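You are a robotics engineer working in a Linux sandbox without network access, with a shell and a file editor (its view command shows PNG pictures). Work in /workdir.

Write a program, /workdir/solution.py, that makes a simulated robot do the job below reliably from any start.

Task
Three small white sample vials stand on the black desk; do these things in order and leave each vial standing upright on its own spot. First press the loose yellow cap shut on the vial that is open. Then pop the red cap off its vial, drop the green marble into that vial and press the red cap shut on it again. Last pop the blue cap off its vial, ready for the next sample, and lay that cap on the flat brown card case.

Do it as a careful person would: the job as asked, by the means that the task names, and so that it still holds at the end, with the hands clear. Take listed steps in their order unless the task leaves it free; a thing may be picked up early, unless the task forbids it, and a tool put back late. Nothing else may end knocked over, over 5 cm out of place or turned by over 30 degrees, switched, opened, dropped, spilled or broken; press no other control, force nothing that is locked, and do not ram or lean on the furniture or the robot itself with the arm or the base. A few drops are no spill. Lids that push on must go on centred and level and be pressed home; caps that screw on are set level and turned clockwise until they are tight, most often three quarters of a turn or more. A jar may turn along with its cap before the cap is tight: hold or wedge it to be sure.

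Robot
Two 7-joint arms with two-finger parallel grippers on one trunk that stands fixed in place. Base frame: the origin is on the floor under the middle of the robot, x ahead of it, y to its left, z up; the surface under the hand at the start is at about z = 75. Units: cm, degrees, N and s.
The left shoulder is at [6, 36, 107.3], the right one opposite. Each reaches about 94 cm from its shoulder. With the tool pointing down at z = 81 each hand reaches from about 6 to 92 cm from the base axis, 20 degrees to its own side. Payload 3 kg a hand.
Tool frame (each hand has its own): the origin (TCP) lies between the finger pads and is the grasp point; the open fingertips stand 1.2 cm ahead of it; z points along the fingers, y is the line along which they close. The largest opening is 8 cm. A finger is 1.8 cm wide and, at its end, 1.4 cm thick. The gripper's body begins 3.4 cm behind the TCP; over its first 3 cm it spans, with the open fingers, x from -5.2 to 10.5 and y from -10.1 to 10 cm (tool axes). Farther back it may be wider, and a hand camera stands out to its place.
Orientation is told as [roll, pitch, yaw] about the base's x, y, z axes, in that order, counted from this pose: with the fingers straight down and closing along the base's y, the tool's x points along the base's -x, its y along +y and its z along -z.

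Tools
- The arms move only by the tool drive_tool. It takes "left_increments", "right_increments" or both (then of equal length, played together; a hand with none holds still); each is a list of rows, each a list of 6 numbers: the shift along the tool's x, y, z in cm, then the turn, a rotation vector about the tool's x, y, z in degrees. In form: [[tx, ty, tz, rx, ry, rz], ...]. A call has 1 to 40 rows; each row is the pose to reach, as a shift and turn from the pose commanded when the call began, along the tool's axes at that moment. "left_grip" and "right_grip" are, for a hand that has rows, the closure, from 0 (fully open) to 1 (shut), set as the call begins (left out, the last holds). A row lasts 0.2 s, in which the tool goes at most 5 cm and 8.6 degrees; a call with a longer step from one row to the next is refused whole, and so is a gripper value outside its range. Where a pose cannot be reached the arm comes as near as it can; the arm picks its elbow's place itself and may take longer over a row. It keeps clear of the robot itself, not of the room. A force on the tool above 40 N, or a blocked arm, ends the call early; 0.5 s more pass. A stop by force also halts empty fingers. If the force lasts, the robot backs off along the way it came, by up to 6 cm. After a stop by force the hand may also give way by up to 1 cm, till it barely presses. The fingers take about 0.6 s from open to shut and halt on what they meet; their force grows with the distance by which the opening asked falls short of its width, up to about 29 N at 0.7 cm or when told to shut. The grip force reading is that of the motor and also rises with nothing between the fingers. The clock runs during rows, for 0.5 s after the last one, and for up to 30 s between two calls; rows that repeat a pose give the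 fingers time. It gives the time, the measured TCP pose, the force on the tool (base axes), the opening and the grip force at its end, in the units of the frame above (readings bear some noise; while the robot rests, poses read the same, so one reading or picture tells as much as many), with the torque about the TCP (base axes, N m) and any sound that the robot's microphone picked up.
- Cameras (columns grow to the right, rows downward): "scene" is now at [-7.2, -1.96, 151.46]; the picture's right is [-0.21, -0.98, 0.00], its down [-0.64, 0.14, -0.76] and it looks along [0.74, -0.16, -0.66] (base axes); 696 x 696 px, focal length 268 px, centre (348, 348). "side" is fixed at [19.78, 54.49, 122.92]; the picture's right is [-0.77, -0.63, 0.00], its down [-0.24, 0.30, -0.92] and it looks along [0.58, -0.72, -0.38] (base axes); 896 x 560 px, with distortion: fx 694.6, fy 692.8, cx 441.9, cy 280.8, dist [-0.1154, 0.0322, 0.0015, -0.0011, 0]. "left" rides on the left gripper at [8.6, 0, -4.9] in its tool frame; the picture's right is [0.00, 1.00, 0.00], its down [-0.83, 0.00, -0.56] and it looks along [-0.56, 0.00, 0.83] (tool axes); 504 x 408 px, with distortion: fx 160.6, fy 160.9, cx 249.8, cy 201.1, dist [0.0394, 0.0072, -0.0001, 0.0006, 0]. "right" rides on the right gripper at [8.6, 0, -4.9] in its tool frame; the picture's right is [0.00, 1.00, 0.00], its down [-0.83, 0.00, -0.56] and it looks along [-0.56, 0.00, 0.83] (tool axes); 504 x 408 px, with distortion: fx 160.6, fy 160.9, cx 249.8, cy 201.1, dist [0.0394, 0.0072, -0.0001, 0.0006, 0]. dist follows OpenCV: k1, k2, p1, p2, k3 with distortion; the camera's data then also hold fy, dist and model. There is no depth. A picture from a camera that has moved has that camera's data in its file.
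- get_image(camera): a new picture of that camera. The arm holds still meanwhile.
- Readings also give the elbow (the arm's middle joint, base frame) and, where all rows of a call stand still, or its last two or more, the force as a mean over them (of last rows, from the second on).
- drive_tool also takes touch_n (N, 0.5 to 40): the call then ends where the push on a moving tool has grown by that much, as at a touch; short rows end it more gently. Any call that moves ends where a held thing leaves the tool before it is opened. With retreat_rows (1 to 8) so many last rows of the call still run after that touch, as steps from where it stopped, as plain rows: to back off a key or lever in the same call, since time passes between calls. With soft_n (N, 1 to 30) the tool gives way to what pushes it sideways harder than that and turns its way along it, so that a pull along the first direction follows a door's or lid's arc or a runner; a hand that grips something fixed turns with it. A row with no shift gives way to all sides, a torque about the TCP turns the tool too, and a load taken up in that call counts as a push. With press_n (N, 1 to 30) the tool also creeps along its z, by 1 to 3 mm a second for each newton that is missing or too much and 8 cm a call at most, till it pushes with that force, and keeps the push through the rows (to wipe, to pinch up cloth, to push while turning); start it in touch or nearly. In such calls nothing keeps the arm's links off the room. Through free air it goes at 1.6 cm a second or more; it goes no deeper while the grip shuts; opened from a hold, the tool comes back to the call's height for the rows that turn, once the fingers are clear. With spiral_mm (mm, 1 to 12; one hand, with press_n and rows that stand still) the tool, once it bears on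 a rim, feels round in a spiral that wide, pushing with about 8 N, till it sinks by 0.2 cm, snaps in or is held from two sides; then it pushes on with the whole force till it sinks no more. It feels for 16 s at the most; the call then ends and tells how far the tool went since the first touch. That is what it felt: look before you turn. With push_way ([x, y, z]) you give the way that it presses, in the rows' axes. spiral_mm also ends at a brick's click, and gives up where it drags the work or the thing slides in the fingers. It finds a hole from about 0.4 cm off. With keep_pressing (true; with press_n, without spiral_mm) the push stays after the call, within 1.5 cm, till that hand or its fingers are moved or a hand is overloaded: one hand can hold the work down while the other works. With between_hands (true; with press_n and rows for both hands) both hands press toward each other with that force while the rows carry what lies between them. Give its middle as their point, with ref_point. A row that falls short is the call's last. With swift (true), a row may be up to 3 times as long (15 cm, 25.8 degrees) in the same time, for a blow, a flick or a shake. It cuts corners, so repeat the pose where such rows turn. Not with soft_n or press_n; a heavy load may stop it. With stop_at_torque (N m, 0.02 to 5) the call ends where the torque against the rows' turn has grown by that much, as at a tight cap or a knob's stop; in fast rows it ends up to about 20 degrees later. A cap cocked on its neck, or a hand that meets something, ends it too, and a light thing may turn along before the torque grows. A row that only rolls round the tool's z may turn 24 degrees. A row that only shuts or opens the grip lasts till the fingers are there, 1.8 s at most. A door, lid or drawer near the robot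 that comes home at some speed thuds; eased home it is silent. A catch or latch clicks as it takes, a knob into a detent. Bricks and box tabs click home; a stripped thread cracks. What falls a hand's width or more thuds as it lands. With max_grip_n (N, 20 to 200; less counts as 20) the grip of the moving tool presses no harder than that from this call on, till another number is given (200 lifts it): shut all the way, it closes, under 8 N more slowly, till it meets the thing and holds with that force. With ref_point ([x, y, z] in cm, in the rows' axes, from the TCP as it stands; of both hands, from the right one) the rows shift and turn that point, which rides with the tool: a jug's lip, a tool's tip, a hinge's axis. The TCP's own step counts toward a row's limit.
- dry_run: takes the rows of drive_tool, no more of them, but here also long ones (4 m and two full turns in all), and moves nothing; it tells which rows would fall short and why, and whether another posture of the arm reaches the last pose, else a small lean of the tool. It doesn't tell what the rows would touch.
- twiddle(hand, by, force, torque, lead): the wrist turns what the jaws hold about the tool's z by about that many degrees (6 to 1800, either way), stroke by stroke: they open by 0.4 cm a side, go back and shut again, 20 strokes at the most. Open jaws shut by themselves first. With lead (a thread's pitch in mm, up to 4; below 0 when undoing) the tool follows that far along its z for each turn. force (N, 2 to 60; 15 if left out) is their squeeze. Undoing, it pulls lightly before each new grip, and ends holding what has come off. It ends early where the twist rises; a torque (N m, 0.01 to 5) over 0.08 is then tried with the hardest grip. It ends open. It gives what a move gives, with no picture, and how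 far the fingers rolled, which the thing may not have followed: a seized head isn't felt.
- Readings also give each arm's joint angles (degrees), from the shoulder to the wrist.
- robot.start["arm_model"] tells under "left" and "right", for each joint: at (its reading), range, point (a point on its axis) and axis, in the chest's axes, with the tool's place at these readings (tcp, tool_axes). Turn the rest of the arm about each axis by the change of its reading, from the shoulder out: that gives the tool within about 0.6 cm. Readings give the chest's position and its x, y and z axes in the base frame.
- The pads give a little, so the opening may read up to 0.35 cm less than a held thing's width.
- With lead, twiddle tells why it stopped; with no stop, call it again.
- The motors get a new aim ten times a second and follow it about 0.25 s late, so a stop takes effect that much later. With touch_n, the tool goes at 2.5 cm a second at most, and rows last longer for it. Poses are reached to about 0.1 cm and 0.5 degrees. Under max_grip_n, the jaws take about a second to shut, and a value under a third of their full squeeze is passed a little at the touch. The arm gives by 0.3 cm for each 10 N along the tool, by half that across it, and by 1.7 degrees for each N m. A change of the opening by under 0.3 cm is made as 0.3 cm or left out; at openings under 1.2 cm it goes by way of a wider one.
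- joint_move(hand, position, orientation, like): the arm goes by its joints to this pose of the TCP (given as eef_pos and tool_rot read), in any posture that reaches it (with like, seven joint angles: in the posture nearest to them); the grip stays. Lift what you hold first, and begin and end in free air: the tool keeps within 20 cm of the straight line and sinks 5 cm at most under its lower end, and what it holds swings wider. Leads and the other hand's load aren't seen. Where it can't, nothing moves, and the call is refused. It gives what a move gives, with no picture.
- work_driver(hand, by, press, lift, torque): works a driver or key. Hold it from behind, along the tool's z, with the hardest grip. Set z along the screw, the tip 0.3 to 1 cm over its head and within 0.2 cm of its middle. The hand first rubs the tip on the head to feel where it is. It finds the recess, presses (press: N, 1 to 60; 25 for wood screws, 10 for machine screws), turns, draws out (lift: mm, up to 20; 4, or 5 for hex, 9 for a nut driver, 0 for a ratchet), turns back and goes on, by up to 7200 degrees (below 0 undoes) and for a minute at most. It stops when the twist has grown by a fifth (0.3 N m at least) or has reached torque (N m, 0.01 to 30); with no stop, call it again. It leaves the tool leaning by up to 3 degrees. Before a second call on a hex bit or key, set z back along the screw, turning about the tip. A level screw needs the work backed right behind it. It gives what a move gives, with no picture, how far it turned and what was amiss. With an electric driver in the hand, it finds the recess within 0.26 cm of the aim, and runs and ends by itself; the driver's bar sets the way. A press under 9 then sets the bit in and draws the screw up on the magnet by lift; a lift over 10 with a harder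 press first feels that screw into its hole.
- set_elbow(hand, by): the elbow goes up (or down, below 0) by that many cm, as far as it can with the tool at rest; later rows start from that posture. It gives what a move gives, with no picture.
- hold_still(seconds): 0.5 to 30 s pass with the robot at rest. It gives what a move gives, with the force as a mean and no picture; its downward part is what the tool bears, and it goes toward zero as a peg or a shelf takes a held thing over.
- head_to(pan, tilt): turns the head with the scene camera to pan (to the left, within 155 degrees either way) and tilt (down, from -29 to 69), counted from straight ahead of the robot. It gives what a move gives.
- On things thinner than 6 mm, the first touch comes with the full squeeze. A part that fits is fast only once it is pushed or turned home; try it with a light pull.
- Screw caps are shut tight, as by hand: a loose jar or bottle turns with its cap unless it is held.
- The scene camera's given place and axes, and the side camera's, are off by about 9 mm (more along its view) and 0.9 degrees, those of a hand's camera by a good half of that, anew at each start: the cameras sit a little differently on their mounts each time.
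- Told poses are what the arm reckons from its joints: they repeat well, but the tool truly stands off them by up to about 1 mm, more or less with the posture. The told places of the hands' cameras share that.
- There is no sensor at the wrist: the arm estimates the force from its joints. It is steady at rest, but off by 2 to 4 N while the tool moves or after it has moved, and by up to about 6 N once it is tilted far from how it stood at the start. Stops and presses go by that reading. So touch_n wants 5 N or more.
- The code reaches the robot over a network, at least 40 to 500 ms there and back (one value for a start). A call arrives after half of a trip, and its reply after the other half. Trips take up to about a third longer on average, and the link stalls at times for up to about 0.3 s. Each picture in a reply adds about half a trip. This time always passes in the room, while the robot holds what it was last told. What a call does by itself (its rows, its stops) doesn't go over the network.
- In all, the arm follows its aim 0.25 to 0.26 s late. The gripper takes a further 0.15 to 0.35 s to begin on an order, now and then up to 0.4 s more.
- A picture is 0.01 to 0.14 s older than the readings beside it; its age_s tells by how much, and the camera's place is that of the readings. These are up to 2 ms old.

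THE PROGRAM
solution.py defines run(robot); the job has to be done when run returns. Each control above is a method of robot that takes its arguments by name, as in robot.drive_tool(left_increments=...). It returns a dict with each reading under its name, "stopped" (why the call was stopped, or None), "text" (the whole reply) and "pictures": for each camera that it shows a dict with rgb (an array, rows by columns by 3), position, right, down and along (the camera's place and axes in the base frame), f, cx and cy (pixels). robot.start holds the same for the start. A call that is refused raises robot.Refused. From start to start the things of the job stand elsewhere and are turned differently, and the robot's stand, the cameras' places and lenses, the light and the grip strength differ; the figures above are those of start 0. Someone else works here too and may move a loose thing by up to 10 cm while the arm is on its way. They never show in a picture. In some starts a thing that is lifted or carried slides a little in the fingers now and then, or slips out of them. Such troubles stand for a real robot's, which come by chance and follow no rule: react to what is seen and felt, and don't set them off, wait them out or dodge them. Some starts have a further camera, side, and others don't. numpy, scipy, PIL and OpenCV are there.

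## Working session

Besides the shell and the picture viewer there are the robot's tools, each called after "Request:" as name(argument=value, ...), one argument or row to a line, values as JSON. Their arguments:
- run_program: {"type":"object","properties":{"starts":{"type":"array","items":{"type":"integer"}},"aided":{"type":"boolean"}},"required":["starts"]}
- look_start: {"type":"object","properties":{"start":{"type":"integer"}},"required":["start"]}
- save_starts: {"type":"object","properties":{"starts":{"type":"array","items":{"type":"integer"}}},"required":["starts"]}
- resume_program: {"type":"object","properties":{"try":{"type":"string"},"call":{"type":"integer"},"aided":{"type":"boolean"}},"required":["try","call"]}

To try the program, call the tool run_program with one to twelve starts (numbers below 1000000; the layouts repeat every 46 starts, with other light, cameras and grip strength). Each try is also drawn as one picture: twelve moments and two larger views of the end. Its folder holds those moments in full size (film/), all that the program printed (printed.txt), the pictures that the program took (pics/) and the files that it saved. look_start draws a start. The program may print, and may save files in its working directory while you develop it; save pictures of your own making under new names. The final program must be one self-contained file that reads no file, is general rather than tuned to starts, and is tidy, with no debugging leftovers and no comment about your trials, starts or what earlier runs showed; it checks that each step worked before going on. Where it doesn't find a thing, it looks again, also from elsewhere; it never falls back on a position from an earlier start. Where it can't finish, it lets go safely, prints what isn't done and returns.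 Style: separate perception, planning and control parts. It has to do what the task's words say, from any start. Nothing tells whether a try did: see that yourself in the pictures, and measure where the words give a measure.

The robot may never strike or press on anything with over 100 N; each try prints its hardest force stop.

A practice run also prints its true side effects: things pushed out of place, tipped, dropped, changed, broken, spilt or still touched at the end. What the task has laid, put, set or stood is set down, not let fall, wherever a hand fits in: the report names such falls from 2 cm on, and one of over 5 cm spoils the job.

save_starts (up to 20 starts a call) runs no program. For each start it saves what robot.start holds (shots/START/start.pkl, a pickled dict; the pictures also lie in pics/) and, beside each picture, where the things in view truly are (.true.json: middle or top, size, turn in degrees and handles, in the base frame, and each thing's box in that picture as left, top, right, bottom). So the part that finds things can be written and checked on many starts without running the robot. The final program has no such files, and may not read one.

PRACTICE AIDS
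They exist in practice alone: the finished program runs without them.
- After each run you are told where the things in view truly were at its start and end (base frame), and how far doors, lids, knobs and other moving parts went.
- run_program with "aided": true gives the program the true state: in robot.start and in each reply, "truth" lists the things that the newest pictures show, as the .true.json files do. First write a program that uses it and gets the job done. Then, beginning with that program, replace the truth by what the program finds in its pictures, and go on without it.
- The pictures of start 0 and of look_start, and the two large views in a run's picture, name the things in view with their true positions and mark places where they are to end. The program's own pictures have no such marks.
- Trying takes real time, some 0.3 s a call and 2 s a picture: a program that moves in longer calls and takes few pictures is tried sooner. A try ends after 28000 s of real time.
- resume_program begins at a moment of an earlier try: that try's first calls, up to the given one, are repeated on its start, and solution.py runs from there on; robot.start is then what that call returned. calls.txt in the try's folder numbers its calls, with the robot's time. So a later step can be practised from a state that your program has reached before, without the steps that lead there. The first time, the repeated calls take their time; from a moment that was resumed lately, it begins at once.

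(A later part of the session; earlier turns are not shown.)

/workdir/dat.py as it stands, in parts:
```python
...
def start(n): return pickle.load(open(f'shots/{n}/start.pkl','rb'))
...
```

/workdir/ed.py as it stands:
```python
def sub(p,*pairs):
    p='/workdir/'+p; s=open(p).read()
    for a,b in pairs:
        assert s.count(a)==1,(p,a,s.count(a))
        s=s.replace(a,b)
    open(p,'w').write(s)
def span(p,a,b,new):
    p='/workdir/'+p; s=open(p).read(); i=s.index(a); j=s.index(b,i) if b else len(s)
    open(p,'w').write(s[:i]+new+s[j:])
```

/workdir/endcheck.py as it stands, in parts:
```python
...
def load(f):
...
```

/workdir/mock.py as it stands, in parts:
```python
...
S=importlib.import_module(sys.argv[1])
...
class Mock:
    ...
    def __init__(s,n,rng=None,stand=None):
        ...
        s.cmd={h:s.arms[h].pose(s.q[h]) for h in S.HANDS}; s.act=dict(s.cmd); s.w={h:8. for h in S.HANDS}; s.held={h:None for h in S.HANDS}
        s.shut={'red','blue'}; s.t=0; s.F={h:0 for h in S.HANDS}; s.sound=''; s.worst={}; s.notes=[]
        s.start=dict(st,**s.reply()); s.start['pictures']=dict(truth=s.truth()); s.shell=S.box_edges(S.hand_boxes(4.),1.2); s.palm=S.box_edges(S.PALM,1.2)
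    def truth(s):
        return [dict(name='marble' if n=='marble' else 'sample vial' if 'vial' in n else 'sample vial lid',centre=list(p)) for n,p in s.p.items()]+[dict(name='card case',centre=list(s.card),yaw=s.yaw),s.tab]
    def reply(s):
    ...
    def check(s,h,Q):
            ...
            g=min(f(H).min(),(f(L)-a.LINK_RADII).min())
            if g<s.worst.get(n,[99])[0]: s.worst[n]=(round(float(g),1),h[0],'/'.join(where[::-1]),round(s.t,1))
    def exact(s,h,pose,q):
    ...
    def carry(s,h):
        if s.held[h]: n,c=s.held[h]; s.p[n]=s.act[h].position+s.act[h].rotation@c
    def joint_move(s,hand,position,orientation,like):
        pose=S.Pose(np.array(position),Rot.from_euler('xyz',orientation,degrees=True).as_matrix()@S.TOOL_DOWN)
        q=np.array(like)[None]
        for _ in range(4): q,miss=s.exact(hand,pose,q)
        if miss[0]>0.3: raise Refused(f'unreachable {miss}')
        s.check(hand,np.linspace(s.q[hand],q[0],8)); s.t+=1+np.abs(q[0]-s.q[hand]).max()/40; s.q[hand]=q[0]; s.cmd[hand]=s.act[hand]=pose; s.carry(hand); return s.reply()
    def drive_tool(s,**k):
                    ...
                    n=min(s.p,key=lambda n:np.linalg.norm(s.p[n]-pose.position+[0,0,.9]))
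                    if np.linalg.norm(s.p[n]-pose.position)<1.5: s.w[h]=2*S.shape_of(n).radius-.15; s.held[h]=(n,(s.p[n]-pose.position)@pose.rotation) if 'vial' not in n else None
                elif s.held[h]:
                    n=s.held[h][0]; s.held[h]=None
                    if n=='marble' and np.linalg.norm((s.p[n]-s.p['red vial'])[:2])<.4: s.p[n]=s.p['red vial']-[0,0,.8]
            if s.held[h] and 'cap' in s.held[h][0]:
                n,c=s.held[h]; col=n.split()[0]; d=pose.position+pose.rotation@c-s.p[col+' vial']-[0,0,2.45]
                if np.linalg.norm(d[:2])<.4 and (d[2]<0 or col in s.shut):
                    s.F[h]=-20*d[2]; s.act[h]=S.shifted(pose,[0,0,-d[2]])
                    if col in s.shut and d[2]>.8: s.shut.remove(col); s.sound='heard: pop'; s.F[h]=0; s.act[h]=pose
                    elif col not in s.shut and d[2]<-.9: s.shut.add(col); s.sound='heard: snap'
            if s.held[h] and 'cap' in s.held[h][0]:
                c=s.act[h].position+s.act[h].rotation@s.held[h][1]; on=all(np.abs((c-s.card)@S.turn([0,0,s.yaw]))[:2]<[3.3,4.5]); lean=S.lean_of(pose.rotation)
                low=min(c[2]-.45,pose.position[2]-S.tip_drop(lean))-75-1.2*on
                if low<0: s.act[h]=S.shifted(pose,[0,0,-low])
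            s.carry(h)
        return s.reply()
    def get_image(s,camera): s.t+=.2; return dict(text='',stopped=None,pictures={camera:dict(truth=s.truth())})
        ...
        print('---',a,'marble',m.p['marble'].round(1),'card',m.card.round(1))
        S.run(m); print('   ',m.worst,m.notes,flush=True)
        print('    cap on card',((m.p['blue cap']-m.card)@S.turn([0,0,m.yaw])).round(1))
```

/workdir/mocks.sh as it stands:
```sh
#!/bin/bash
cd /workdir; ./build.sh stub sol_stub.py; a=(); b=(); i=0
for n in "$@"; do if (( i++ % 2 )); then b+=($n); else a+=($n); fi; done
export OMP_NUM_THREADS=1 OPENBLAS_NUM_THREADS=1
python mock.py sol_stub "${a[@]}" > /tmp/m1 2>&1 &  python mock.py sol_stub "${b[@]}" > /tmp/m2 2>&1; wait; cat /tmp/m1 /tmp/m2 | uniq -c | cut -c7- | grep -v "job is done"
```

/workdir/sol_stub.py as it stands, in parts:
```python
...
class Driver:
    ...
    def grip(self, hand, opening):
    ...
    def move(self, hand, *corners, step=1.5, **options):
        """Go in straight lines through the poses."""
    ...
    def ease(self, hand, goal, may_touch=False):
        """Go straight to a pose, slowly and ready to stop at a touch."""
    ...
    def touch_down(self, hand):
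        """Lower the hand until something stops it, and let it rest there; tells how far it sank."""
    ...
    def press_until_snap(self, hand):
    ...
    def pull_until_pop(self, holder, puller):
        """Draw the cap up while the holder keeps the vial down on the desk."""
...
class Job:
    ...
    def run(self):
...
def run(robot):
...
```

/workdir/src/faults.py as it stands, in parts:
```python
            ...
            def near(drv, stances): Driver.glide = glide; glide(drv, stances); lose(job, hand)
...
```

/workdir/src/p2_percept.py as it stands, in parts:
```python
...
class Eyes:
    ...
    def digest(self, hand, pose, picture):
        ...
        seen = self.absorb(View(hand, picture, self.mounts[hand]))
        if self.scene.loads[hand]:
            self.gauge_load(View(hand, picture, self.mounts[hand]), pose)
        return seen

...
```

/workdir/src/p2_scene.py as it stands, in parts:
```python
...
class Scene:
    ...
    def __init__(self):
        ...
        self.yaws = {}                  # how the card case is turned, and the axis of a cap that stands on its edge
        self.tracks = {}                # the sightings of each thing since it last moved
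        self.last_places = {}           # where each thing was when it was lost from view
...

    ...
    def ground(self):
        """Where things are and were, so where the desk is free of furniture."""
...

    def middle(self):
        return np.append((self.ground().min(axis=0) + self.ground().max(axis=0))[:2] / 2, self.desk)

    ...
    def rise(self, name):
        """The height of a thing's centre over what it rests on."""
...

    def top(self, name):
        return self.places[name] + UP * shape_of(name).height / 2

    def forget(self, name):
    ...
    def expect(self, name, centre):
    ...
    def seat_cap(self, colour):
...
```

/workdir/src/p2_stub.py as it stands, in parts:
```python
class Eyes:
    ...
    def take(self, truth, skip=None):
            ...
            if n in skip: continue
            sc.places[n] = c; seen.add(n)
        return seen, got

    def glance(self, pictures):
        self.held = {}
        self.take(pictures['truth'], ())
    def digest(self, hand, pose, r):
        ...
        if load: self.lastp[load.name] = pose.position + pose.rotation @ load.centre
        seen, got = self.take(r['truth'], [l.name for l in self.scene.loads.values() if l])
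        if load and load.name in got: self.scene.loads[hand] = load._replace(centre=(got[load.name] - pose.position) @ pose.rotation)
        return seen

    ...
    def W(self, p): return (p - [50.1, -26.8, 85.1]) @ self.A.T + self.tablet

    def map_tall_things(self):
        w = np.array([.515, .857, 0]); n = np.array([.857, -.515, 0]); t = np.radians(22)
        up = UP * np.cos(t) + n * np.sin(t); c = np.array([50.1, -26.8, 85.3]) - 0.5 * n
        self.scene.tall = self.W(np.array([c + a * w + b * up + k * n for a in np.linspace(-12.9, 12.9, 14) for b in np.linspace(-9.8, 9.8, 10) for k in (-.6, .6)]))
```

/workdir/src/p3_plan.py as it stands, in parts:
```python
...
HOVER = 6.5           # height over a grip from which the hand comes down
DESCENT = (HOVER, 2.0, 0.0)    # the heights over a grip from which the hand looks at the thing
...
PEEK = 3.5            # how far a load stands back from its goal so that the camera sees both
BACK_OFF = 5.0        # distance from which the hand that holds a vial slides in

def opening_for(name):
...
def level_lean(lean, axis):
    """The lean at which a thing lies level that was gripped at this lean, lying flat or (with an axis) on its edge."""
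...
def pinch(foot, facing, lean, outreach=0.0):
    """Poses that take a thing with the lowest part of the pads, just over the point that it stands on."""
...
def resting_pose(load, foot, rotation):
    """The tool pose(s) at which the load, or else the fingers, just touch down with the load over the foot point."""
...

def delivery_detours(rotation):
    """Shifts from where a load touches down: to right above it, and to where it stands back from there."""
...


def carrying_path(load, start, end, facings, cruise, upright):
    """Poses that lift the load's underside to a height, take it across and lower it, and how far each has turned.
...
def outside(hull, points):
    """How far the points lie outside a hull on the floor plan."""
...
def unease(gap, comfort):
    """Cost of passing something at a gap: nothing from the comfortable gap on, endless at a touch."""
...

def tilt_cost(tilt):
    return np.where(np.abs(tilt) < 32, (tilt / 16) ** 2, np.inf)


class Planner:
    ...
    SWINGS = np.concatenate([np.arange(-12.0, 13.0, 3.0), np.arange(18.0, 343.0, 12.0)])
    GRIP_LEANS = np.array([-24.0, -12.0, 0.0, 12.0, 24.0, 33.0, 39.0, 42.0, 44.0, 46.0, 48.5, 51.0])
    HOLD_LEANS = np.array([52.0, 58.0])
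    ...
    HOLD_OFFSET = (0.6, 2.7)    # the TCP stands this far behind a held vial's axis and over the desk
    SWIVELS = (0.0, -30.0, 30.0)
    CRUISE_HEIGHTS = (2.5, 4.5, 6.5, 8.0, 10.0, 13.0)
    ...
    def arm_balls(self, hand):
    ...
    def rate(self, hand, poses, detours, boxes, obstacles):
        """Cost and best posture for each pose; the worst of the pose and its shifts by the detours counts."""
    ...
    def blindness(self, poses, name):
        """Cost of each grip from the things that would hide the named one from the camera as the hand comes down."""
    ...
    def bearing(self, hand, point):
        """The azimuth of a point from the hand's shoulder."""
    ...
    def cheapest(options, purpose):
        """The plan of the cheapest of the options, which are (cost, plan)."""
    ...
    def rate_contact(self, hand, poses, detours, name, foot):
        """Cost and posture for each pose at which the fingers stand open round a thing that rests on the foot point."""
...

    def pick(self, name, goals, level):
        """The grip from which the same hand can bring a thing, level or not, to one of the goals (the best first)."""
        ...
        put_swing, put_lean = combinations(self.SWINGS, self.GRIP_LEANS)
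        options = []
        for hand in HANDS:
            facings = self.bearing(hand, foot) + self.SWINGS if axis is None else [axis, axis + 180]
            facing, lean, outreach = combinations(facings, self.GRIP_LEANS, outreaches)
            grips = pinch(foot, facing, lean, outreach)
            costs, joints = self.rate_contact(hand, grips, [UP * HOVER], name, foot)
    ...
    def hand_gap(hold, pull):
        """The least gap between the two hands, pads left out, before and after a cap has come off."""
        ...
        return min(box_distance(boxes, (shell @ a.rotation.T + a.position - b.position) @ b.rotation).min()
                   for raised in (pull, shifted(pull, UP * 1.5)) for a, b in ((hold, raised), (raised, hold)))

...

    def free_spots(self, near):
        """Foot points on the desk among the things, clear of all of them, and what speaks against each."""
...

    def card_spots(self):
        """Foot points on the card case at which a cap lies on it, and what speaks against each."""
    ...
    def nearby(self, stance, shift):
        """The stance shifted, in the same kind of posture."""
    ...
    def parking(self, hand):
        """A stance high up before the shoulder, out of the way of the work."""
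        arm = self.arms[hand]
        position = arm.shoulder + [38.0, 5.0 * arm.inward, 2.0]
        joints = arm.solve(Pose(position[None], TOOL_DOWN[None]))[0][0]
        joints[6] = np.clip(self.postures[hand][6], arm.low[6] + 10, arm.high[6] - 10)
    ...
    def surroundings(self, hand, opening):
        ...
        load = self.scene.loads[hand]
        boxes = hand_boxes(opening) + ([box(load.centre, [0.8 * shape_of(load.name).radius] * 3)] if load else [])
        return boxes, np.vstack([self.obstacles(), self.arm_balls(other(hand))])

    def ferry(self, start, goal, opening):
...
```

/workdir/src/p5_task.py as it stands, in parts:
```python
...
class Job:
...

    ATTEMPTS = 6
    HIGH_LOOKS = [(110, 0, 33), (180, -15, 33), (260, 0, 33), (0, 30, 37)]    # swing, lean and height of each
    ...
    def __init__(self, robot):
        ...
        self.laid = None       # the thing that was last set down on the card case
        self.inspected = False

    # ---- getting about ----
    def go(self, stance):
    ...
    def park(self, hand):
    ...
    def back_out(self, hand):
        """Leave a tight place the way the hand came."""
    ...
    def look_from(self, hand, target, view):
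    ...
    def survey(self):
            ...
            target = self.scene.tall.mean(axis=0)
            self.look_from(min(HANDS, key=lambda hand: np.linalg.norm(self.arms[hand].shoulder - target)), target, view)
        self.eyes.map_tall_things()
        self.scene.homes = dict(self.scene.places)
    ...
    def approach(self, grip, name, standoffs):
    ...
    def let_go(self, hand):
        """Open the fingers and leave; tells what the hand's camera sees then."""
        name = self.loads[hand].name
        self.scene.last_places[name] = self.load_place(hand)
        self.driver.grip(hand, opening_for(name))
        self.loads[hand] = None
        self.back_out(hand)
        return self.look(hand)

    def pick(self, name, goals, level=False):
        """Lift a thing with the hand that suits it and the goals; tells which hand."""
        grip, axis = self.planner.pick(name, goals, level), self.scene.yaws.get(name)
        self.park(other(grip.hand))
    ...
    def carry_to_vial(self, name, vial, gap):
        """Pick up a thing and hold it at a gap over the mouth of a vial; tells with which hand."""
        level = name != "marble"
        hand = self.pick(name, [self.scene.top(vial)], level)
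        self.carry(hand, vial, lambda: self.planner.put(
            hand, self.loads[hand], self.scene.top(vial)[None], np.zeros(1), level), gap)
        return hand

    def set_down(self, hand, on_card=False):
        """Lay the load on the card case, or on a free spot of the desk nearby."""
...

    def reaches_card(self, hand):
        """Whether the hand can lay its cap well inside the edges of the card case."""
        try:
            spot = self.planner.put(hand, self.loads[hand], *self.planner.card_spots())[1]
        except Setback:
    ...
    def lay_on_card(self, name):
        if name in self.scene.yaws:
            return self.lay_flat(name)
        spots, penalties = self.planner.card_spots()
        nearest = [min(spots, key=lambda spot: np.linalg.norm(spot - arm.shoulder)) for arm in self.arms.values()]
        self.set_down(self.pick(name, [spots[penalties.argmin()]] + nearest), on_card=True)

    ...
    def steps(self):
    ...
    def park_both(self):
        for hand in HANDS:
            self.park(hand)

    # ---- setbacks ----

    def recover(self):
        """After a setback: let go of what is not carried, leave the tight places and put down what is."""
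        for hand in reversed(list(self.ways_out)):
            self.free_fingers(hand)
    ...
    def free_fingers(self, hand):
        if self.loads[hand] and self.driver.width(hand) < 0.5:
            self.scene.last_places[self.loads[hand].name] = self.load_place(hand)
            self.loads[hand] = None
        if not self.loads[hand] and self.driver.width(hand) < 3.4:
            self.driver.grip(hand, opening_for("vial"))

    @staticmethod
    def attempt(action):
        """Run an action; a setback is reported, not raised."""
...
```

```bash
cd /workdir; python - <<'E'
from ed import sub, span
# ---------- scene
sub('src/p2_scene.py',
("""        self.tracks = {}                # the sightings""","""        self.tops = {}                  # which way the top of a cap faces that is not the right way up
        self.tracks = {}                # the sightings"""),
("""    def middle(self):""","""    def surface(self):
        \"\"\"The part of the floor plan where there is known to be desk.\"\"\"
        return ConvexHull(np.vstack([self.ground(), self.tall])[:, :2])

    def middle(self):"""),
("""    def top(self, name):""","""    def upside_down(self, cap):
        return self.tops.get(cap, UP)[2] < 0

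    def top(self, name):"""),
)
sub('src/p2_percept.py',
("        if self.scene.loads[hand]:\n","        if self.scene.loads[hand] and self.scene.loads[hand].name in HUES:\n"),
)
# ---------- planning
sub('src/p3_plan.py',
("""def tilt_cost(tilt):
    return np.where(np.abs(tilt) < 32, (tilt / 16) ** 2, np.inf)
""","""def exactly_level(tilt):
    \"\"\"Cost of the tilt of a cap that is to go on a vial.\"\"\"
    return np.where(tilt == 0, 0.0, np.inf)


def about_level(tilt):
    \"\"\"Cost of the tilt of a thing that is to lie flat once it is let go.\"\"\"
    return np.where(np.abs(tilt) < 32, (tilt / 16) ** 2, np.inf)


def on_edge(tilt):
    \"\"\"Cost of the tilt of a cap that is to stand on its edge.\"\"\"
    return np.where(np.abs(np.abs(tilt) - 90) < 12, ((np.abs(tilt) - 90) / 4) ** 2, np.inf)
"""),
("GRIP_LEANS = np.array([-24.0,","GRIP_LEANS = np.array([-33.0, -24.0,"),
("""    SWIVELS = (0.0""","""    HOLD_OUT = 7.5              # the height of a vial's foot over the desk when it is held out to the other hand
    FETCH_COST = 40.0           # what speaks against taking a vial from its spot
    EASY_REACH = 86.0           # on the floor plan, from the shoulder
    SWIVELS = (0.0"""),
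)
span('src/p3_plan.py','    def pick(self, name, goals, level):','    @staticmethod\n    def hand_gap','''    def rate_delivery(self, hand, poses, name, feet):
        """Cost and posture for each pose at which a load touches down; it should stay over the desk on its way in."""
        detours = delivery_detours(poses.rotation)
        costs, joints = self.rate_contact(hand, poses, detours, name, feet[0])
        return costs + 0.4 * np.maximum(outside(self.scene.surface(), feet + detours[-1]), 0), joints

    def pick(self, name, goals, tilt_cost):
        """The grip from which the same hand can bring a thing, suitably tilted, to one of the goals (best first)."""
        foot, axis = self.scene.places[name] - UP * self.scene.rise(name), self.scene.yaws.get(name)
        outreaches = [0.0, 0.3, 0.55] if name == "marble" else [0.0]
        put_swing, put_lean = combinations(self.SWINGS, self.GRIP_LEANS)
        options = []
        for hand in HANDS:
            facings = self.bearing(hand, foot) + self.SWINGS if axis is None else [axis, axis + 180]
            facing, lean, outreach = combinations(facings, self.GRIP_LEANS, outreaches)
            grips = pinch(foot, facing, lean, outreach)
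            costs, joints = self.rate_contact(hand, grips, [UP * HOVER], name, foot)
            comes_up = heading(facing) * (level_lean(lean, axis) - lean)[:, None]
            costs[comes_up @ self.scene.tops.get(name, UP) < 0] = np.inf
            tilting, onward = tilt_cost(level_lean(lean, axis)[:, None] - put_lean), np.inf
            for rank, goal in enumerate(goals):
                puts = pinch(goal, self.bearing(hand, goal) + put_swing, put_lean)
                put_costs, put_joints = self.rate_delivery(hand, puts, name, goal[None])
                turning = self.TURNING_COST * cdist(joints, put_joints, "chebyshev")
                onward = np.minimum(onward, (put_costs + tilting + turning).min(axis=1) + 3 * min(rank, 1))
            costs += onward + self.blindness(grips, name) + ((lean - 38) / 35) ** 2 + (outreach / 0.25) ** 2
            options.append((costs.min(), self.stance(hand, grips, joints, costs.argmin())))
        return self.cheapest(options, f"take the {name} to its place")

    def put(self, hand, load, goals, penalties, tilt_cost):
        """The stance that brings a load down, suitably tilted, on one of the goals (foot points), and that goal."""
        leans = np.append(load.lean, self.GRIP_LEANS[np.abs(self.GRIP_LEANS - load.lean) > 3])
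        leans = leans[np.isfinite(tilt_cost(leans - load.lean))]
        if not len(leans):
            raise Setback(f"the {load.name} is not held at a suitable angle")
        index, swing, lean = combinations(np.arange(len(goals)), self.SWINGS, leans)
        poses = resting_pose(load, goals[index], attitude(self.bearing(hand, goals[index]) + swing, lean))
        costs, joints = self.rate_delivery(hand, poses, load.name, goals[index])
        turning = self.TURNING_COST * np.abs(joints - self.postures[hand]).max(axis=1)
        costs += penalties[index] + tilt_cost(lean - load.lean) + turning
        best = costs.argmin()
        return self.cheapest([(costs[best], (self.stance(hand, poses, joints, best), goals[index[best]]))],
                             f"put the {load.name} down")

    def pop(self, colour):
        """Stances of the hand that holds a vial and of the one that pulls its cap, facing each other, and a third.

        That is the grip by which the holder fetches the vial, or None if both hands can get to where it stands.
        """
        vial, cap = f"{colour} vial", f"{colour} cap"
        mouth, obstacles, boxes = self.scene.top(vial), self.obstacles(vial, cap), hand_boxes(opening_for(cap))
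        holds, pulls, crowding = self.pop_poses(mouth)
        retreat = -BACK_OFF * ahead_of(holds.rotation)

        def option(holder, shift, grips=None):
            held, pulled = shifted(holds, shift), shifted(pulls, shift)
            hold_costs, hold_joints = self.rate(holder, held, [retreat / 2, retreat, retreat + UP * HOVER],
                                                boxes, obstacles)
            pull_costs, pull_joints = self.rate(other(holder), pulled, [UP * HOVER], boxes, obstacles)
            if grips:
                leans = lean_of(holds.rotation).round()
                fetching = (grips[0] + self.FETCH_COST + exactly_level(leans[:, None] - leans)
                            + self.TURNING_COST * cdist(hold_joints, grips[1], "chebyshev"))
                hold_costs += fetching.min(axis=1)
            costs = hold_costs[:, None] + pull_costs + crowding
            i, j = np.unravel_index(costs.argmin(), costs.shape)
            return costs[i, j], (self.stance(holder, held, hold_joints, i),
                                 self.stance(other(holder), pulled, pull_joints, j),
                                 grips and self.stance(holder, holds, grips[1], fetching[i].argmin()))

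        options = [option(holder, 0.0) for holder in HANDS]
        if min(cost for cost, _ in options) > self.FETCH_COST:
            holder = self.nearer_hand(mouth)
            grips = self.rate(holder, holds, [UP * HOVER], boxes, obstacles)
            spots, penalties = self.desk_spots(mouth, HANDS)
            options += [option(holder, (spot - mouth) * LEVEL + UP * self.HOLD_OUT, grips)
                        for spot in spots[np.argsort(penalties)[:6]]]
        return self.cheapest(options, f"get both hands to the {vial}")

    def pop_poses(self, mouth):
        """Poses that hold a vial, poses that pull its cap, and for each pair the cost of the hands' nearness."""
        hold_facing, hold_lean = combinations(np.arange(-180.0, 180.0, 5.0), self.HOLD_LEANS)
        pull_facing, pull_lean = combinations(np.arange(-180.0, 180.0, 5.0), self.PULL_LEANS)
        back, height = self.HOLD_OFFSET
        holds = Pose(mouth - back * heading(hold_facing) + (height - SHAPES["vial"].height) * UP,
                     attitude(hold_facing, hold_lean))
        pulls = pinch(mouth, pull_facing, pull_lean)
        skew = np.abs((pull_facing - hold_facing[:, None]) % 360 - 180)
        crowding, gaps = np.full(skew.shape, np.inf), {}
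        for i, j in zip(*np.nonzero(skew <= 40)):
            key = (hold_lean[i], pull_lean[j], skew[i, j])
            if key not in gaps:
                gaps[key] = self.hand_gap(Pose(holds.position[i], holds.rotation[i]),
                                          Pose(pulls.position[j], pulls.rotation[j]))
            crowding[i, j] = unease(gaps[key], 2.0)
        return holds, pulls, crowding

''')
span('src/p3_plan.py','    def free_spots(self, near):','    def card_spots','''    def desk_spots(self, near, hands):
        """Foot points round a place, and what speaks against each: the way, the desk's edge and the hands' reach."""
        east, north = combinations(*[np.arange(-24.0, 24.1, 2.0)] * 2)
        spots = np.column_stack([near[0] + east, near[1] + north, np.full(len(east), self.scene.desk)])
        stretch = sum(np.maximum(self.distance(hand, spots) - self.EASY_REACH, 0) for hand in hands)
        return spots, np.hypot(east, north) / 6 + unease(1.0 - outside(self.scene.surface(), spots), 1.5) + stretch

    def free_spots(self, near, hands):
        """The best foot points on the desk that are clear of all things, and what speaks against each."""
        others, (spots, penalties) = self.obstacles(), self.desk_spots(near, hands)
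        room = (cdist(spots[:, :2], others[:, :2]) - others[:, 3]).min(axis=1)
        penalties += unease(room - 2.0, 2.5)
        keep = np.argsort(penalties)[:24]
        return spots[keep], penalties[keep]

''')
sub('src/p3_plan.py',
("""    @staticmethod
    def stance(""","""    def distance(self, hand, points):
        \"\"\"How far the points lie from the hand's shoulder on the floor plan.\"\"\"
        return np.linalg.norm((points - self.arms[hand].shoulder) * LEVEL, axis=-1)

    def nearer_hand(self, point):
        return min(HANDS, key=lambda hand: self.distance(hand, point))

    @staticmethod
    def stance("""),
("""        \"\"\"A stance high up before the shoulder, out of the way of the work.\"\"\"
        arm = self.arms[hand]
        position = arm.shoulder + [38.0, 5.0 * arm.inward, 2.0]
""","""        \"\"\"A stance high up before the shoulder, on the hand's own side of the work.\"\"\"
        arm = self.arms[hand]
        inward = min(arm.inward * self.bearing(hand, self.scene.middle()) - 20, 7.5)
        position = arm.shoulder + 38 * heading(arm.inward * inward) + 2 * UP
"""),
("""        boxes = hand_boxes(opening) + ([box(load.centre, [0.8 * shape_of(load.name).radius] * 3)] if load else [])
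        return boxes, np.vstack([self.obstacles(), self.arm_balls(other(hand))])
""","""        boxes = hand_boxes(opening) + ([load_box(load)] if load else [])
        return boxes, np.vstack([self.obstacles(), self.arm_balls(other(hand))])
"""),
("""def delivery_detours(""","""def load_box(load):
    shape = shape_of(load.name)
    return box(load.centre, np.maximum(0.8 * shape.radius, UP * shape.height / 2), -load.lean)


def delivery_detours("""),
("""        options = []
        for height, upright in itertools.product(self.CRUISE_HEIGHTS, {False, np.ptp(facings) > 90}):
            path, turned = carrying_path(self.scene.loads[hand], start, goal.pose, facings,
                                         self.scene.desk + height, upright)
""","""        load, options = self.scene.loads[hand], []
        may_come_upright = np.ptp(facings) > 90 and not load.name.endswith("vial")
        for height, upright in itertools.product(self.CRUISE_HEIGHTS, {False, may_come_upright}):
            path, turned = carrying_path(load, start, goal.pose, facings, self.scene.desk + height, upright)
"""),
)
# ---------- job
sub('src/p5_task.py',
("ATTEMPTS = 6","ATTEMPTS = 9"),
("""        self.inspected = False
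""","""        self.fetched = None    # the grip by which a vial was taken from its spot, and that spot
        self.doubtful = set()  # the caps that may have turned over, which their looks do not tell
        self.inspected = False
"""),
("""            self.look_from(min(HANDS, key=lambda hand: np.linalg.norm(self.arms[hand].shoulder - target)), target, view)
""","""            self.look_from(self.planner.nearer_hand(target), target, view)
"""),
("""    def pick(self, name, goals, level=False):""","""    def pick(self, name, goals, tilt_cost=about_level):"""),
("self.planner.pick(name, goals, level)","self.planner.pick(name, goals, tilt_cost)"),
("""        level = name != "marble"
        hand = self.pick(name, [self.scene.top(vial)], level)
""","""        tilt_cost = about_level if name == "marble" else exactly_level
        hand = self.pick(name, [self.scene.top(vial)], tilt_cost)
"""),
("np.zeros(1), level), gap)","np.zeros(1), tilt_cost), gap)"),
)
span('src/p5_task.py','    def set_down(self','    def reaches_card','''    def set_down(self, hand, on_card=False, tilt_cost=about_level):
        """Lay the load on the card case, or on a free spot of the desk nearby."""
        spots = self.planner.card_spots() if on_card else self.planner.free_spots(self.load_place(hand), [hand])
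        self.carry(hand, "card" if on_card else None,
                   lambda: self.planner.put(hand, self.loads[hand], *spots, tilt_cost), 0.05)
        if self.driver.touch_down(hand) > 0.7 * CARD_SIZE[2] and on_card:
            self.scene.forget("card")
        self.laid = self.loads[hand].name if on_card else None
        self.let_go(hand)

    def tip(self, cap, tilt_cost):
        """Give a cap a quarter turn: lay it flat, or stand it on its edge. Tells which way its underside now faces."""
        hand = self.pick(cap, self.planner.free_spots(self.scene.places[cap], [])[0][:3], tilt_cost)
        underside = -UP @ self.driver.aims[hand].rotation
        self.set_down(hand, tilt_cost=tilt_cost)
        self.scene.tops.pop(cap, None)
        return self.driver.aims[hand].rotation @ underside

    def set_right(self, cap):
        """See to it that a cap lies flat, with its top up as far as that is known."""
        if self.scene.upside_down(cap) and cap not in self.scene.yaws:
            self.scene.tops[cap] = self.tip(cap, on_edge) * LEVEL
        if cap in self.scene.yaws:
            self.tip(cap, about_level)

    def hold_out(self, colour, grip, hold, pull):
        """Take a vial from its spot and bring its cap between the fingers of the other hand."""
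        vial, cap = f"{colour} vial", f"{colour} cap"
        self.park(pull.hand)
        self.approach(grip, cap, list(np.outer(DESCENT[:-1], UP)))
        self.clasp(hold.hand, vial)
        self.fetched = grip, self.scene.places[vial] - UP * self.scene.rise(vial)
        seat = self.scene.places[cap] - self.scene.places[vial]
        self.take_up(hold.hand, vial, self.driver.pose(hold.hand))
        self.scene.forget(cap)
        self.go(self.planner.nearby(hold, -BACK_OFF * ahead_of(hold.pose.rotation)))
        self.driver.grip(pull.hand, opening_for(cap))
        self.go(self.planner.nearby(pull, HOVER * UP))
        for stance in (pull, hold):
            self.ways_out[stance.hand] = [self.driver.aims[stance.hand]]
            self.driver.ease(stance.hand, stance.pose)
        self.scene.expect(cap, self.load_place(hold.hand) + seat)

    def stand_back(self, hand):
        """Stand the vial that the hand has fetched on its own spot again, turned as it was."""
        vial = self.loads[hand].name
        colour = vial.split()[0]
        self.scene.forget(f"{colour} cap" if colour in self.scene.shut else vial)
        self.carry(hand, None, lambda: self.fetched, 0.05)
        self.driver.touch_down(hand)
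        self.scene.expect(vial, self.fetched[1] + UP * self.scene.rise(vial))
        if colour in self.scene.shut:
            self.scene.seat_cap(colour)
        self.let_go(hand)

    # ---- the steps ----

    def close_vial(self, colour):
        cap = f"{colour} cap"
        self.set_right(cap)
        hand = self.carry_to_vial(cap, f"{colour} vial", 0.4)
        if not self.driver.press_until_snap(hand):
            if cap in self.doubtful:
                self.scene.tops[cap] = -UP
            self.doubtful.add(cap)
            raise Setback(f"the {cap} did not snap shut")
        self.scene.seat_cap(colour)
        self.let_go(hand)

    def open_vial(self, colour, onto_card=False):
        vial, cap = f"{colour} vial", f"{colour} cap"
        hold, pull, fetch = self.planner.pop(colour)
        if fetch:
            self.hold_out(colour, fetch, hold, pull)
        else:
            retreat = -BACK_OFF * ahead_of(hold.pose.rotation)
            self.park(hold.hand)
            self.approach(pull, cap, list(np.outer(DESCENT[:-1], UP)))
            self.approach(hold, cap, [retreat + HOVER * UP, retreat])
            self.clasp(hold.hand, vial)
        self.clasp(pull.hand, cap)
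        gripped = self.driver.pose(pull.hand)
        if not self.driver.pull_until_pop(hold.hand, pull.hand):
            raise Setback(f"the {cap} did not come off")
        self.scene.shut.remove(colour)
        self.take_up(pull.hand, cap, gripped)
        if fetch:
            self.driver.move(pull.hand, shifted(gripped, PARTING * UP))
            self.stand_back(hold.hand)
        else:
            self.driver.grip(hold.hand, opening_for(vial))
            self.back_out(hold.hand)
        self.park(hold.hand)
        self.back_out(pull.hand)
        self.set_down(pull.hand, onto_card and self.reaches_card(pull.hand))

''')
sub('src/p5_task.py',
("*self.planner.card_spots())[1]","*self.planner.card_spots(), about_level)[1]"),
("""        if name in self.scene.yaws:
            return self.lay_flat(name)
        spots,""","""        self.set_right(name)
        spots,"""),
("""        nearest = [min(spots, key=lambda spot: np.linalg.norm(spot - arm.shoulder)) for arm in self.arms.values()]
""","""        nearest = [spots[self.planner.distance(hand, spots).argmin()] for hand in HANDS]
"""),
("""        for hand in HANDS:
            self.free_fingers(hand)
            if self.loads[hand]:
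                self.park(other(hand))
""","""        for hand in HANDS:
            self.free_fingers(hand)
            if self.loads[hand] and self.loads[hand].name.endswith("vial"):
                self.stand_back(hand)
        for hand in HANDS:
            if self.loads[hand]:
                self.park(other(hand))
"""),
("""            self.scene.last_places[self.loads[hand].name] = self.load_place(hand)
            self.loads[hand] = None
        if not""","""            name = self.loads[hand].name
            self.scene.last_places[name] = self.load_place(hand)
            self.scene.tops.pop(name, None)
            self.doubtful.add(name)
            self.loads[hand] = None
        if not"""),
)
sub('src/p3_plan.py',
("""BACK_OFF = 5.0 ""","""PARTING = 1.5         # how far a popped cap is raised while the other hand is still at its vial
BACK_OFF = 5.0 """),
("shifted(pull, UP * 1.5)","shifted(pull, UP * PARTING)"),
)
E
cat > mktall.py <<'E'
from replay import *
from tab import things
r='runs/019_start64'
for i,d,e in steps(r,14):
    if e.scene.homes: break
    e.digest(d['hand'],Pose(*d['pose']),d['picture'])
tab=[t for t in things(64%46) if t['name']=='tablet'][0]
np.save('/workdir/v/tall.npy',e.scene.tall-tab['centre']+[50.1,-26.8,85.1])
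E
python mktall.py; python - <<'E'
from ed import span
span('src/p2_stub.py','    def map_tall_things',None,"""    def map_tall_things(self):
        self.scene.tall = self.W(np.load('/workdir/v/tall.npy'))
""")
E
./mocks.sh 35 39 3 31
```

```text
1 --- 35 marble [62.7 70.  75.8] card [49.3 67.9 75.6]
1 Setback: the fingers have no good hold of the red cap.
5 Setback: there is nothing under the left hand.
1 Not done: pop the red cap off; drop the marble into the red cap's vial; press the red cap shut; pop the blue cap off; lay the blue cap on the card case; see that the vials stand upright.
1 pick l(-60,33); put l(-78,33); h7; pop l(-130,52) r(45,70) l(-140,52); h8; h8; h4; h5; h5; h6; h6; h7; h7; h7; h8; h8; h9; h9; h9; h10; h10; h11; h11; h11; h12; h12; h13; h13; h13; h14; h14; h15; h15; h15; h16; h16; h17; h17; h17; h18; h29
1 calls 559 robot time 742.9 cpu 25
1     {'tablet': (3.1, 'r', 'open_vial', np.float64(133.3)), 'helmet': (9.2, 'l', 'recover', np.float64(155.2)), 'monitor': (7.6, 'l', 'park/go', np.float64(720.2))} []
1     cap on card [16.9 17.1  3.9]
1 --- 3 marble [89.8  6.8 75.8] card [78.9  0.3 75.6]
1 pick r(-46,24); put r(-79,24); h7; pop l(-85,58) r(85,64); put r(-56,46); h6; pick l(-16,44); put l(-6,33); h7; pick l(10,39); put l(42,39); h5; pop l(-45,58) r(120,64); put r(56,51); put r(56,51); h6
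1 calls 253 robot time 359.5 cpu 55
1     {'tablet': (3.2, 'r', 'open_vial/set_down/go', np.float64(331.2)), 'helmet': (1.1, 'l', 'open_vial', np.float64(133.6)), 'monitor': (2.1, 'r', 'open_vial/set_down/go', np.float64(331.2))} []
1     cap on card [-0.  -0.   1.1]
1 --- 39 marble [38.2 57.7 75.8] card [48.6 52.9 75.6]
1 Setback: the fingers have no good hold of the red cap.
5 Setback: there is nothing under the left hand.
1 Not done: pop the red cap off; drop the marble into the red cap's vial; press the red cap shut; pop the blue cap off; lay the blue cap on the card case; see that the vials stand upright.
1 pick l(-161,0); put l(-133,0); h2; pop l(-90,52) r(85,70) l(-35,52); h4; h4; h4; h5; h5; h6; h6; h7; h7; h7; h8; h8; h9; h9; h9; h10; h10; h11; h11; h11; h12; h12; h13; h13; h13; h14; h14; h15; h15; h15; h16; h16; h17; h17; h17; h18; h29
1 calls 562 robot time 746.9 cpu 25
1     {'tablet': (2.6, 'l', 'close_vial', np.float64(87.2)), 'helmet': (5.2, 'l', 'recover/go', np.float64(710.2)), 'monitor': (6.5, 'l', 'close_vial/go', np.float64(68.9))} []
1     cap on card [ -0.6 -15.6   3.9]
1 --- 31 marble [64.8 -7.1 75.8] card [85.   5.2 75.6]
1 pick r(-96,39); put r(-117,39); h7; pop l(-90,58) r(75,64); put r(57,46); h6; pick l(-162,12); put l(-178,12); h6; pick r(129,12); put r(146,12); h4; pop l(-50,58) r(120,64); put r(46,51); put r(45,42); h6; pick l(47,39); put l(21,44); h5
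1 calls 267 robot time 347.3 cpu 67
1     {'tablet': (2.4, 'r', 'open_vial/set_down/go', np.float64(292.0)), 'helmet': (0.8, 'l', 'open_vial', np.float64(131.8)), 'monitor': (2.2, 'r', 'open_vial', np.float64(286.4))} []
1     cap on card [-0.   0.   1.1]
```

```bash
cd /workdir; python - <<'E'
from ed import sub
sub('mock.py',
("""        if s.held[h]: n,c=s.held[h]; s.p[n]=s.act[h].position+s.act[h].rotation@c
""","""        if s.held[h]:
            n,c=s.held[h]; s.p[n]=s.act[h].position+s.act[h].rotation@c; col=n.split()[0]
            if 'vial' in n and col in s.shut and not any(v and 'cap' in v[0] for v in s.held.values()): s.p[col+' cap']=s.p[n]+[0,0,2.45]
            s.up[n]=s.act[h].rotation@s.upt[h]
            if 'vial' in n: s.tilt=max(s.tilt,np.degrees(np.arccos(min(1,s.up[n][2]))))
"""),
("s.shut={'red','blue'};","s.up={n:np.array([0,0,1.]) for n in s.p}; s.upt={}; s.tilt=0; s.flip=os.environ.get('FLIP'); s.shut={'red','blue'};"),
("""s.held[h]=(n,(s.p[n]-pose.position)@pose.rotation) if 'vial' not in n else None""","""s.held[h]=(n,(s.p[n]-pose.position)@pose.rotation); s.upt[h]=s.up[n]@pose.rotation"""),
("""                    n=s.held[h][0]; s.held[h]=None
""","""                    n=s.held[h][0]; s.held[h]=None
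                    if 'cap' in n and n.split()[0] not in s.shut:
                        u=s.up[n]; base=s.p[n][2]-75>1.5 and abs(u[2])>.3
                        s.up[n]=u*[1,1,0]/np.linalg.norm(u[:2]) if abs(u[2])<.25 else np.array([0,0,np.sign(u[2])])
                        s.p[n][2]=75+1.2*base+(1.3 if abs(u[2])<.25 else .45)
                        if s.flip and n==s.flip+' cap': s.up[n]=-s.up[n]; s.flip=None
"""),
("elif col not in s.shut and d[2]<-.9:","elif col not in s.shut and d[2]<-.9 and s.up[n][2]>.9:"),
("low=min(c[2]-.45,","uz=abs(s.up[s.held[h][0]][2]); low=min(c[2]-.45*uz-1.3*np.sqrt(max(0,1-uz**2)),"),
("""            s.carry(h)
        return""","""            if s.held[h] and 'vial' in s.held[h][0]:
                low=(pose.position+pose.rotation@s.held[h][1])[2]-77
                if low<0: s.act[h]=S.shifted(pose,[0,0,-low])
            s.carry(h)
        return"""),
("centre=list(p)) for n,p","centre=list(p),up=s.up[n]) for n,p"),
("s.worst[n]=(round(float(g),1),h[0],'/'.join(where[::-1]),round(s.t,1))","s.worst[n]=(round(float(g),1),h[0],'/'.join(where[::-1]),int(s.t))"),
("""        print('    cap on card',((m.p['blue cap']-m.card)@S.turn([0,0,m.yaw])).round(1))""","""        print('    cap on card',((m.p['blue cap']-m.card)@S.turn([0,0,m.yaw])).round(1),'vial tilt %.1f'%m.tilt,'shift %.2f'%max(np.linalg.norm(m.p[n]-p0[n]) for n in p0 if 'vial' in n))"""),
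("        S.run(m);","        p0={n:p.copy() for n,p in m.p.items()}; S.run(m);"),
)
sub('src/p2_stub.py',
("""            sc.places[n] = c; seen.add(n)
""","""            sc.places[n] = c; seen.add(n)
            if 'cap' in n:
                u = [t['up'] for t in truth if np.allclose(t['centre'], c)][0]; sc.yaws.pop(n, None)
                if abs(u[2]) < .1: sc.yaws[n] = azimuth_of(u) % 180
"""),
("""        seen, got = self.take(r['truth'], [l.name for l in self.scene.loads.values() if l])
""","""        if load and 'vial' in load.name and load.name.split()[0] in self.scene.shut: self.lastp[load.name.split()[0] + ' cap'] = self.lastp[load.name] + 2.45 * UP
        skip = [l.name for l in self.scene.loads.values() if l]
        seen, got = self.take(r['truth'], skip + [n.split()[0] + ' cap' for n in skip if 'vial' in n and n.split()[0] in self.scene.shut])
"""),
)
E
./mocks.sh 35 39; FLIP=red ./mocks.sh 32 35
```

```text
1 --- 35 marble [62.7 70.  75.8] card [49.3 67.9 75.6]
1 pick l(-60,33); put l(-78,33); h7; pop l(-130,52) r(45,70) l(-140,52); h8; h8; put r(-7,51); NOFERRY; pick l(61,46); put l(91,46); h7; pick l(-109,24); put l(-137,24); h8; pop r(35,58) l(-130,64); put l(114,48); put l(114,48); h8
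1 calls 253 robot time 342.8 cpu 77
1     {'tablet': (2.2, 'l', 'close_vial', 238), 'helmet': (9.5, 'l', 'open_vial', 155), 'monitor': (1.6, 'l', 'open_vial/set_down/go', 320)} []
1     cap on card [-0.  -0.   1.1] vial tilt 0.0 shift 0.08
1 --- 39 marble [38.2 57.7 75.8] card [48.6 52.9 75.6]
1 pick l(-161,0); put l(-133,0); h2; pop l(-90,52) r(85,70) l(-35,52); h4; h4; put r(-5,51); NOFERRY; pick l(148,24); put l(124,24); h7; pick l(-106,24); put l(-44,24); h8; pop r(5,58) l(165,64); put l(112,51); put l(112,51); h6
1 calls 244 robot time 323.3 cpu 74
1     {'tablet': (1.8, 'l', 'open_vial', 279), 'helmet': (5.2, 'l', 'open_vial/park/go', 161), 'monitor': (2.2, 'l', 'open_vial/set_down/go', 304)} []
1     cap on card [ 0.  -0.   1.1] vial tilt 0.0 shift 0.08
1 --- 32 marble [68.2 -3.7 75.8] card [86.5 14.3 75.6]
2 Setback: the red cap did not snap shut.
1 pick l(-102,33); put l(-118,33); h7; pop l(-95,58) r(75,64); put r(34,46); h6; pick l(153,0); put l(151,0); h2; pick r(121,12); put r(127,12); h6; put r(134,12); h4; pick l(134,12); put l(151,12); h6; put l(145,12); h2; pick r(134,48); put r(143,-33); h2; pick r(-37,-12); put r(72,48); h2; pick r(0,24); put r(19,24); h7; pop l(-45,58) r(120,64); put r(44,42); h6; pick l(51,33); put l(27,42); h5
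1 calls 417 robot time 551.1 cpu 143
1     {'tablet': (2.2, 'r', 'open_vial/set_down/go', 498), 'helmet': (1.0, 'l', 'open_vial', 135), 'monitor': (1.3, 'r', 'close_vial/go', 315)} []
1     cap on card [-0.  -0.   1.1] vial tilt 0.0 shift 0.00
1 --- 35 marble [62.7 70.  75.8] card [49.3 67.9 75.6]
2 Setback: the red cap did not snap shut.
1 pick l(-60,33); put l(-78,33); h7; pop l(-130,52) r(45,70) l(-140,52); h8; h8; put r(-7,51); NOFERRY; pick l(61,46); put l(91,46); h7; pick l(-109,24); put l(-137,24); h8; put l(-172,24); h3; pick l(-172,39); put l(-161,39); h7; put l(174,33); h3; pick l(-126,51); put l(146,-33); h4; pick l(146,42); put l(146,-33); h2; pick l(98,33); put l(115,33); h5; pop r(35,58) l(-130,64); put l(114,48); put l(114,48); h8
1 calls 381 robot time 485.9 cpu 156
1     {'tablet': (2.2, 'l', 'close_vial', 238), 'helmet': (9.5, 'l', 'open_vial', 155), 'monitor': (1.6, 'l', 'open_vial/set_down/go', 463)} []
1     cap on card [-0.  -0.   1.1] vial tilt 0.0 shift 0.08
```

```bash
cd /workdir; cat src/faults.py; cat > why3.py <<'E'
import sys, numpy as np, os
sys.argv=['x','sol_stub']+sys.argv[1:]
import mock; S=mock.S
np.set_printoptions(suppress=True,precision=1,linewidth=200)
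f=S.Planner.ferry
def g(self,start,goal,opening):
    r=f(self,start,goal,opening)
    if r is None:
        hand,arm,here=goal.hand,self.arms[goal.hand],self.postures[goal.hand]
        print('here',here,start.position,'goal',goal.joints,goal.pose.position)
        swept=arm.forward(np.linspace(here,goal.joints,30))[0].rotation; swept[[0,-1]]=start.rotation,goal.pose.rotation
        facings=np.unwrap(S.azimuth_of(S.ahead_of(swept)),period=360)[[0,-1]]; boxes,obst=self.surroundings(hand,opening)
        print(facings,arm.strain(np.array([here,goal.joints])))
        for h in self.CRUISE_HEIGHTS:
            path,turned=S.carrying_path(self.scene.loads[hand],start,goal.pose,facings,75+h,False)
            j,miss=arm.refine(path,here+np.outer(turned,goal.joints-here),16)
            print(h,'miss',miss.max(),'jump',np.abs(np.diff(np.vstack([here,j]),axis=0)).max(),'strain',arm.strain(j).max(),'risk',self.risk(hand,j,path,boxes,obst).max())
        raise SystemExit
    return r
S.Planner.ferry=g
m=mock.Mock(int(sys.argv[2])); os.chdir('/tmp'); S.run(m)
E
export OMP_NUM_THREADS=1; python why3.py 35 > /tmp/a1 & python why3.py 39 > /tmp/a2; wait; cat /tmp/a1 /tmp/a2
```

```text
# DEV faults of my own, to exercise the recovery paths
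_FAULTS = {50.49: ['press yellow'], 52.1: ['drop marble'], 58.81: ['drop red cap 2', 'belief card'], 60.77: ['belief yellow cap', 'belief marble', 'belief blue cap'],
           47.04: ['belief red vial', 'belief yellow vial'], 63.73: ['drop yellow cap'], 55.21: ['late blue cap', 'press red'], 52.9: ['drop red cap', 'drop marble'],
           61.01: ['late marble'], 65.15: ['late red cap 2'], 53.17: ['weak red']}
_plain_run = run
def run(robot):
    todo = set(_FAULTS.get(round(robot.start['left_eef_pos'][0], 2), [])); count = {}; print('faults', todo)
    def take(key):
        if key in todo: todo.remove(key); print('FAULT', key); return True
    def lose(job, hand):
        job.driver.grip(hand, 4.4); job.driver.grip(hand, 0.0); raise Setback('lost on purpose')
    glide, carry, approach, pop = Driver.glide, Job.carry, Job.approach, Driver.pull_until_pop
    def move_belief(job, name):
        sc = job.scene
        for d in sorted(heading(np.arange(0, 360, 30.0)) * 6, key=lambda d: -d[0] * .3 + d[1] * .7 + 9 * (name == 'card') * d[0]):
            if all(np.linalg.norm((sc.places[name] + d - p) * LEVEL) > (7 if 'card' in (n, name) else 4) for n, p in sc.places.items() if n != name): break
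        yaw = sc.yaws.get(name); sc.expect(name, sc.places[name] + d); print('   believed at', sc.places[name].round(1))
        if yaw is not None: sc.yaws[name] = yaw
        if name.split()[0] in sc.shut: sc.expect(name.split()[0] + ' vial', sc.places[name] - 2.45 * UP)
    def carry2(job, hand, target, plan, gap):
        name = job.loads[hand].name; count[name] = count.get(name, 0) + 1; key = name + (' 2' if count[name] == 2 else '' if count[name] == 1 else ' x')
        if target and take('belief ' + target): move_belief(job, target)
        if take('drop ' + key):
            def half(drv, stances): Driver.glide = glide; glide(drv, stances[:len(stances) // 2]); lose(job, hand)
            Driver.glide = half
        if take('late ' + key):
            def near(drv, stances): Driver.glide = glide; glide(drv, stances); lose(job, hand)
            Driver.glide = near
        carry(job, hand, target, plan, gap)
        if target and 'cap' in name and 'vial' in target and take('press ' + target.split()[0]):
            job.driver.move(hand, shifted(job.driver.aims[hand], 0.5 * ahead_of(job.driver.aims[hand].rotation)))
    Job.carry = carry2
    pick, popplan = Planner.pick, Planner.pop
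    class _J: pass
    def pick2(pl, name, goals, level):
        j = _J(); j.scene = pl.scene
        if take('belief ' + name): move_belief(j, name)
        return pick(pl, name, goals, level)
    def pop2(pl, colour):
        j = _J(); j.scene = pl.scene
        if take(f'belief {colour} cap'): move_belief(j, colour + ' cap')
        return popplan(pl, colour)
    def pull2(drv, holder, puller):
        if take('weak red'): drv.sounds.clear(); return drv.strain({holder: -0.02, puller: 0.005}, 'pop', play=1.0)
        return pop(drv, holder, puller)
    Planner.pick, Planner.pop, Driver.pull_until_pop = pick2, pop2, pull2
    _plain_run(robot)
here [ 96.3  83.3 -55.8  49.9 148.9  -8.2  95.5] [45.6 38.6 90.3] goal [ 69.5  60.5   1.   72.  -66.3  56.8 -59.4] [42.3 31.5 79.4]
[ 45.  353.1] [0.9 0. ]
2.5 miss 15.202581856988544 jump 19.975519613486156 strain 8.39569369883326 risk inf
4.5 miss 15.106337874705952 jump 20.746111312783725 strain 8.190289057080822 risk inf
6.5 miss 15.012019547733402 jump 16.60036703765707 strain 6.653270835716764 risk inf
8.0 miss 14.816690810447326 jump 18.590175564040187 strain 6.165392205150705 risk inf
10.0 miss 14.894454162584317 jump 19.247990581582314 strain 6.368659392801163 risk inf
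13.0 miss 14.995187372059574 jump 19.784877142086827 strain 5.758196903080899 risk inf
here [ 64.1  51.    0.8  76.7 129.5  24.8  39.9] [41.  39.5 90.3] goal [ 71.2  49.3   1.3  91.9 -71.7  54.1 -49.3] [37.3 26.4 79.4]
[ 85.  354.5] [0. 0.]
2.5 miss 12.73975478240427 jump 17.082329324021277 strain 6.357028187737096 risk inf
4.5 miss 12.617003220157969 jump 14.315007993257552 strain 6.609613870331194 risk inf
6.5 miss 12.528540100428316 jump 17.031441504901128 strain 6.152950699527182 risk inf
8.0 miss 12.481443181671604 jump 20.45798828889921 strain 5.967448380406611 risk inf
10.0 miss 12.453127105108615 jump 17.444298126792678 strain 6.254090794301833 risk inf
13.0 miss 12.473832831276018 jump 23.587879814830696 strain 5.999526934401622 risk inf
```

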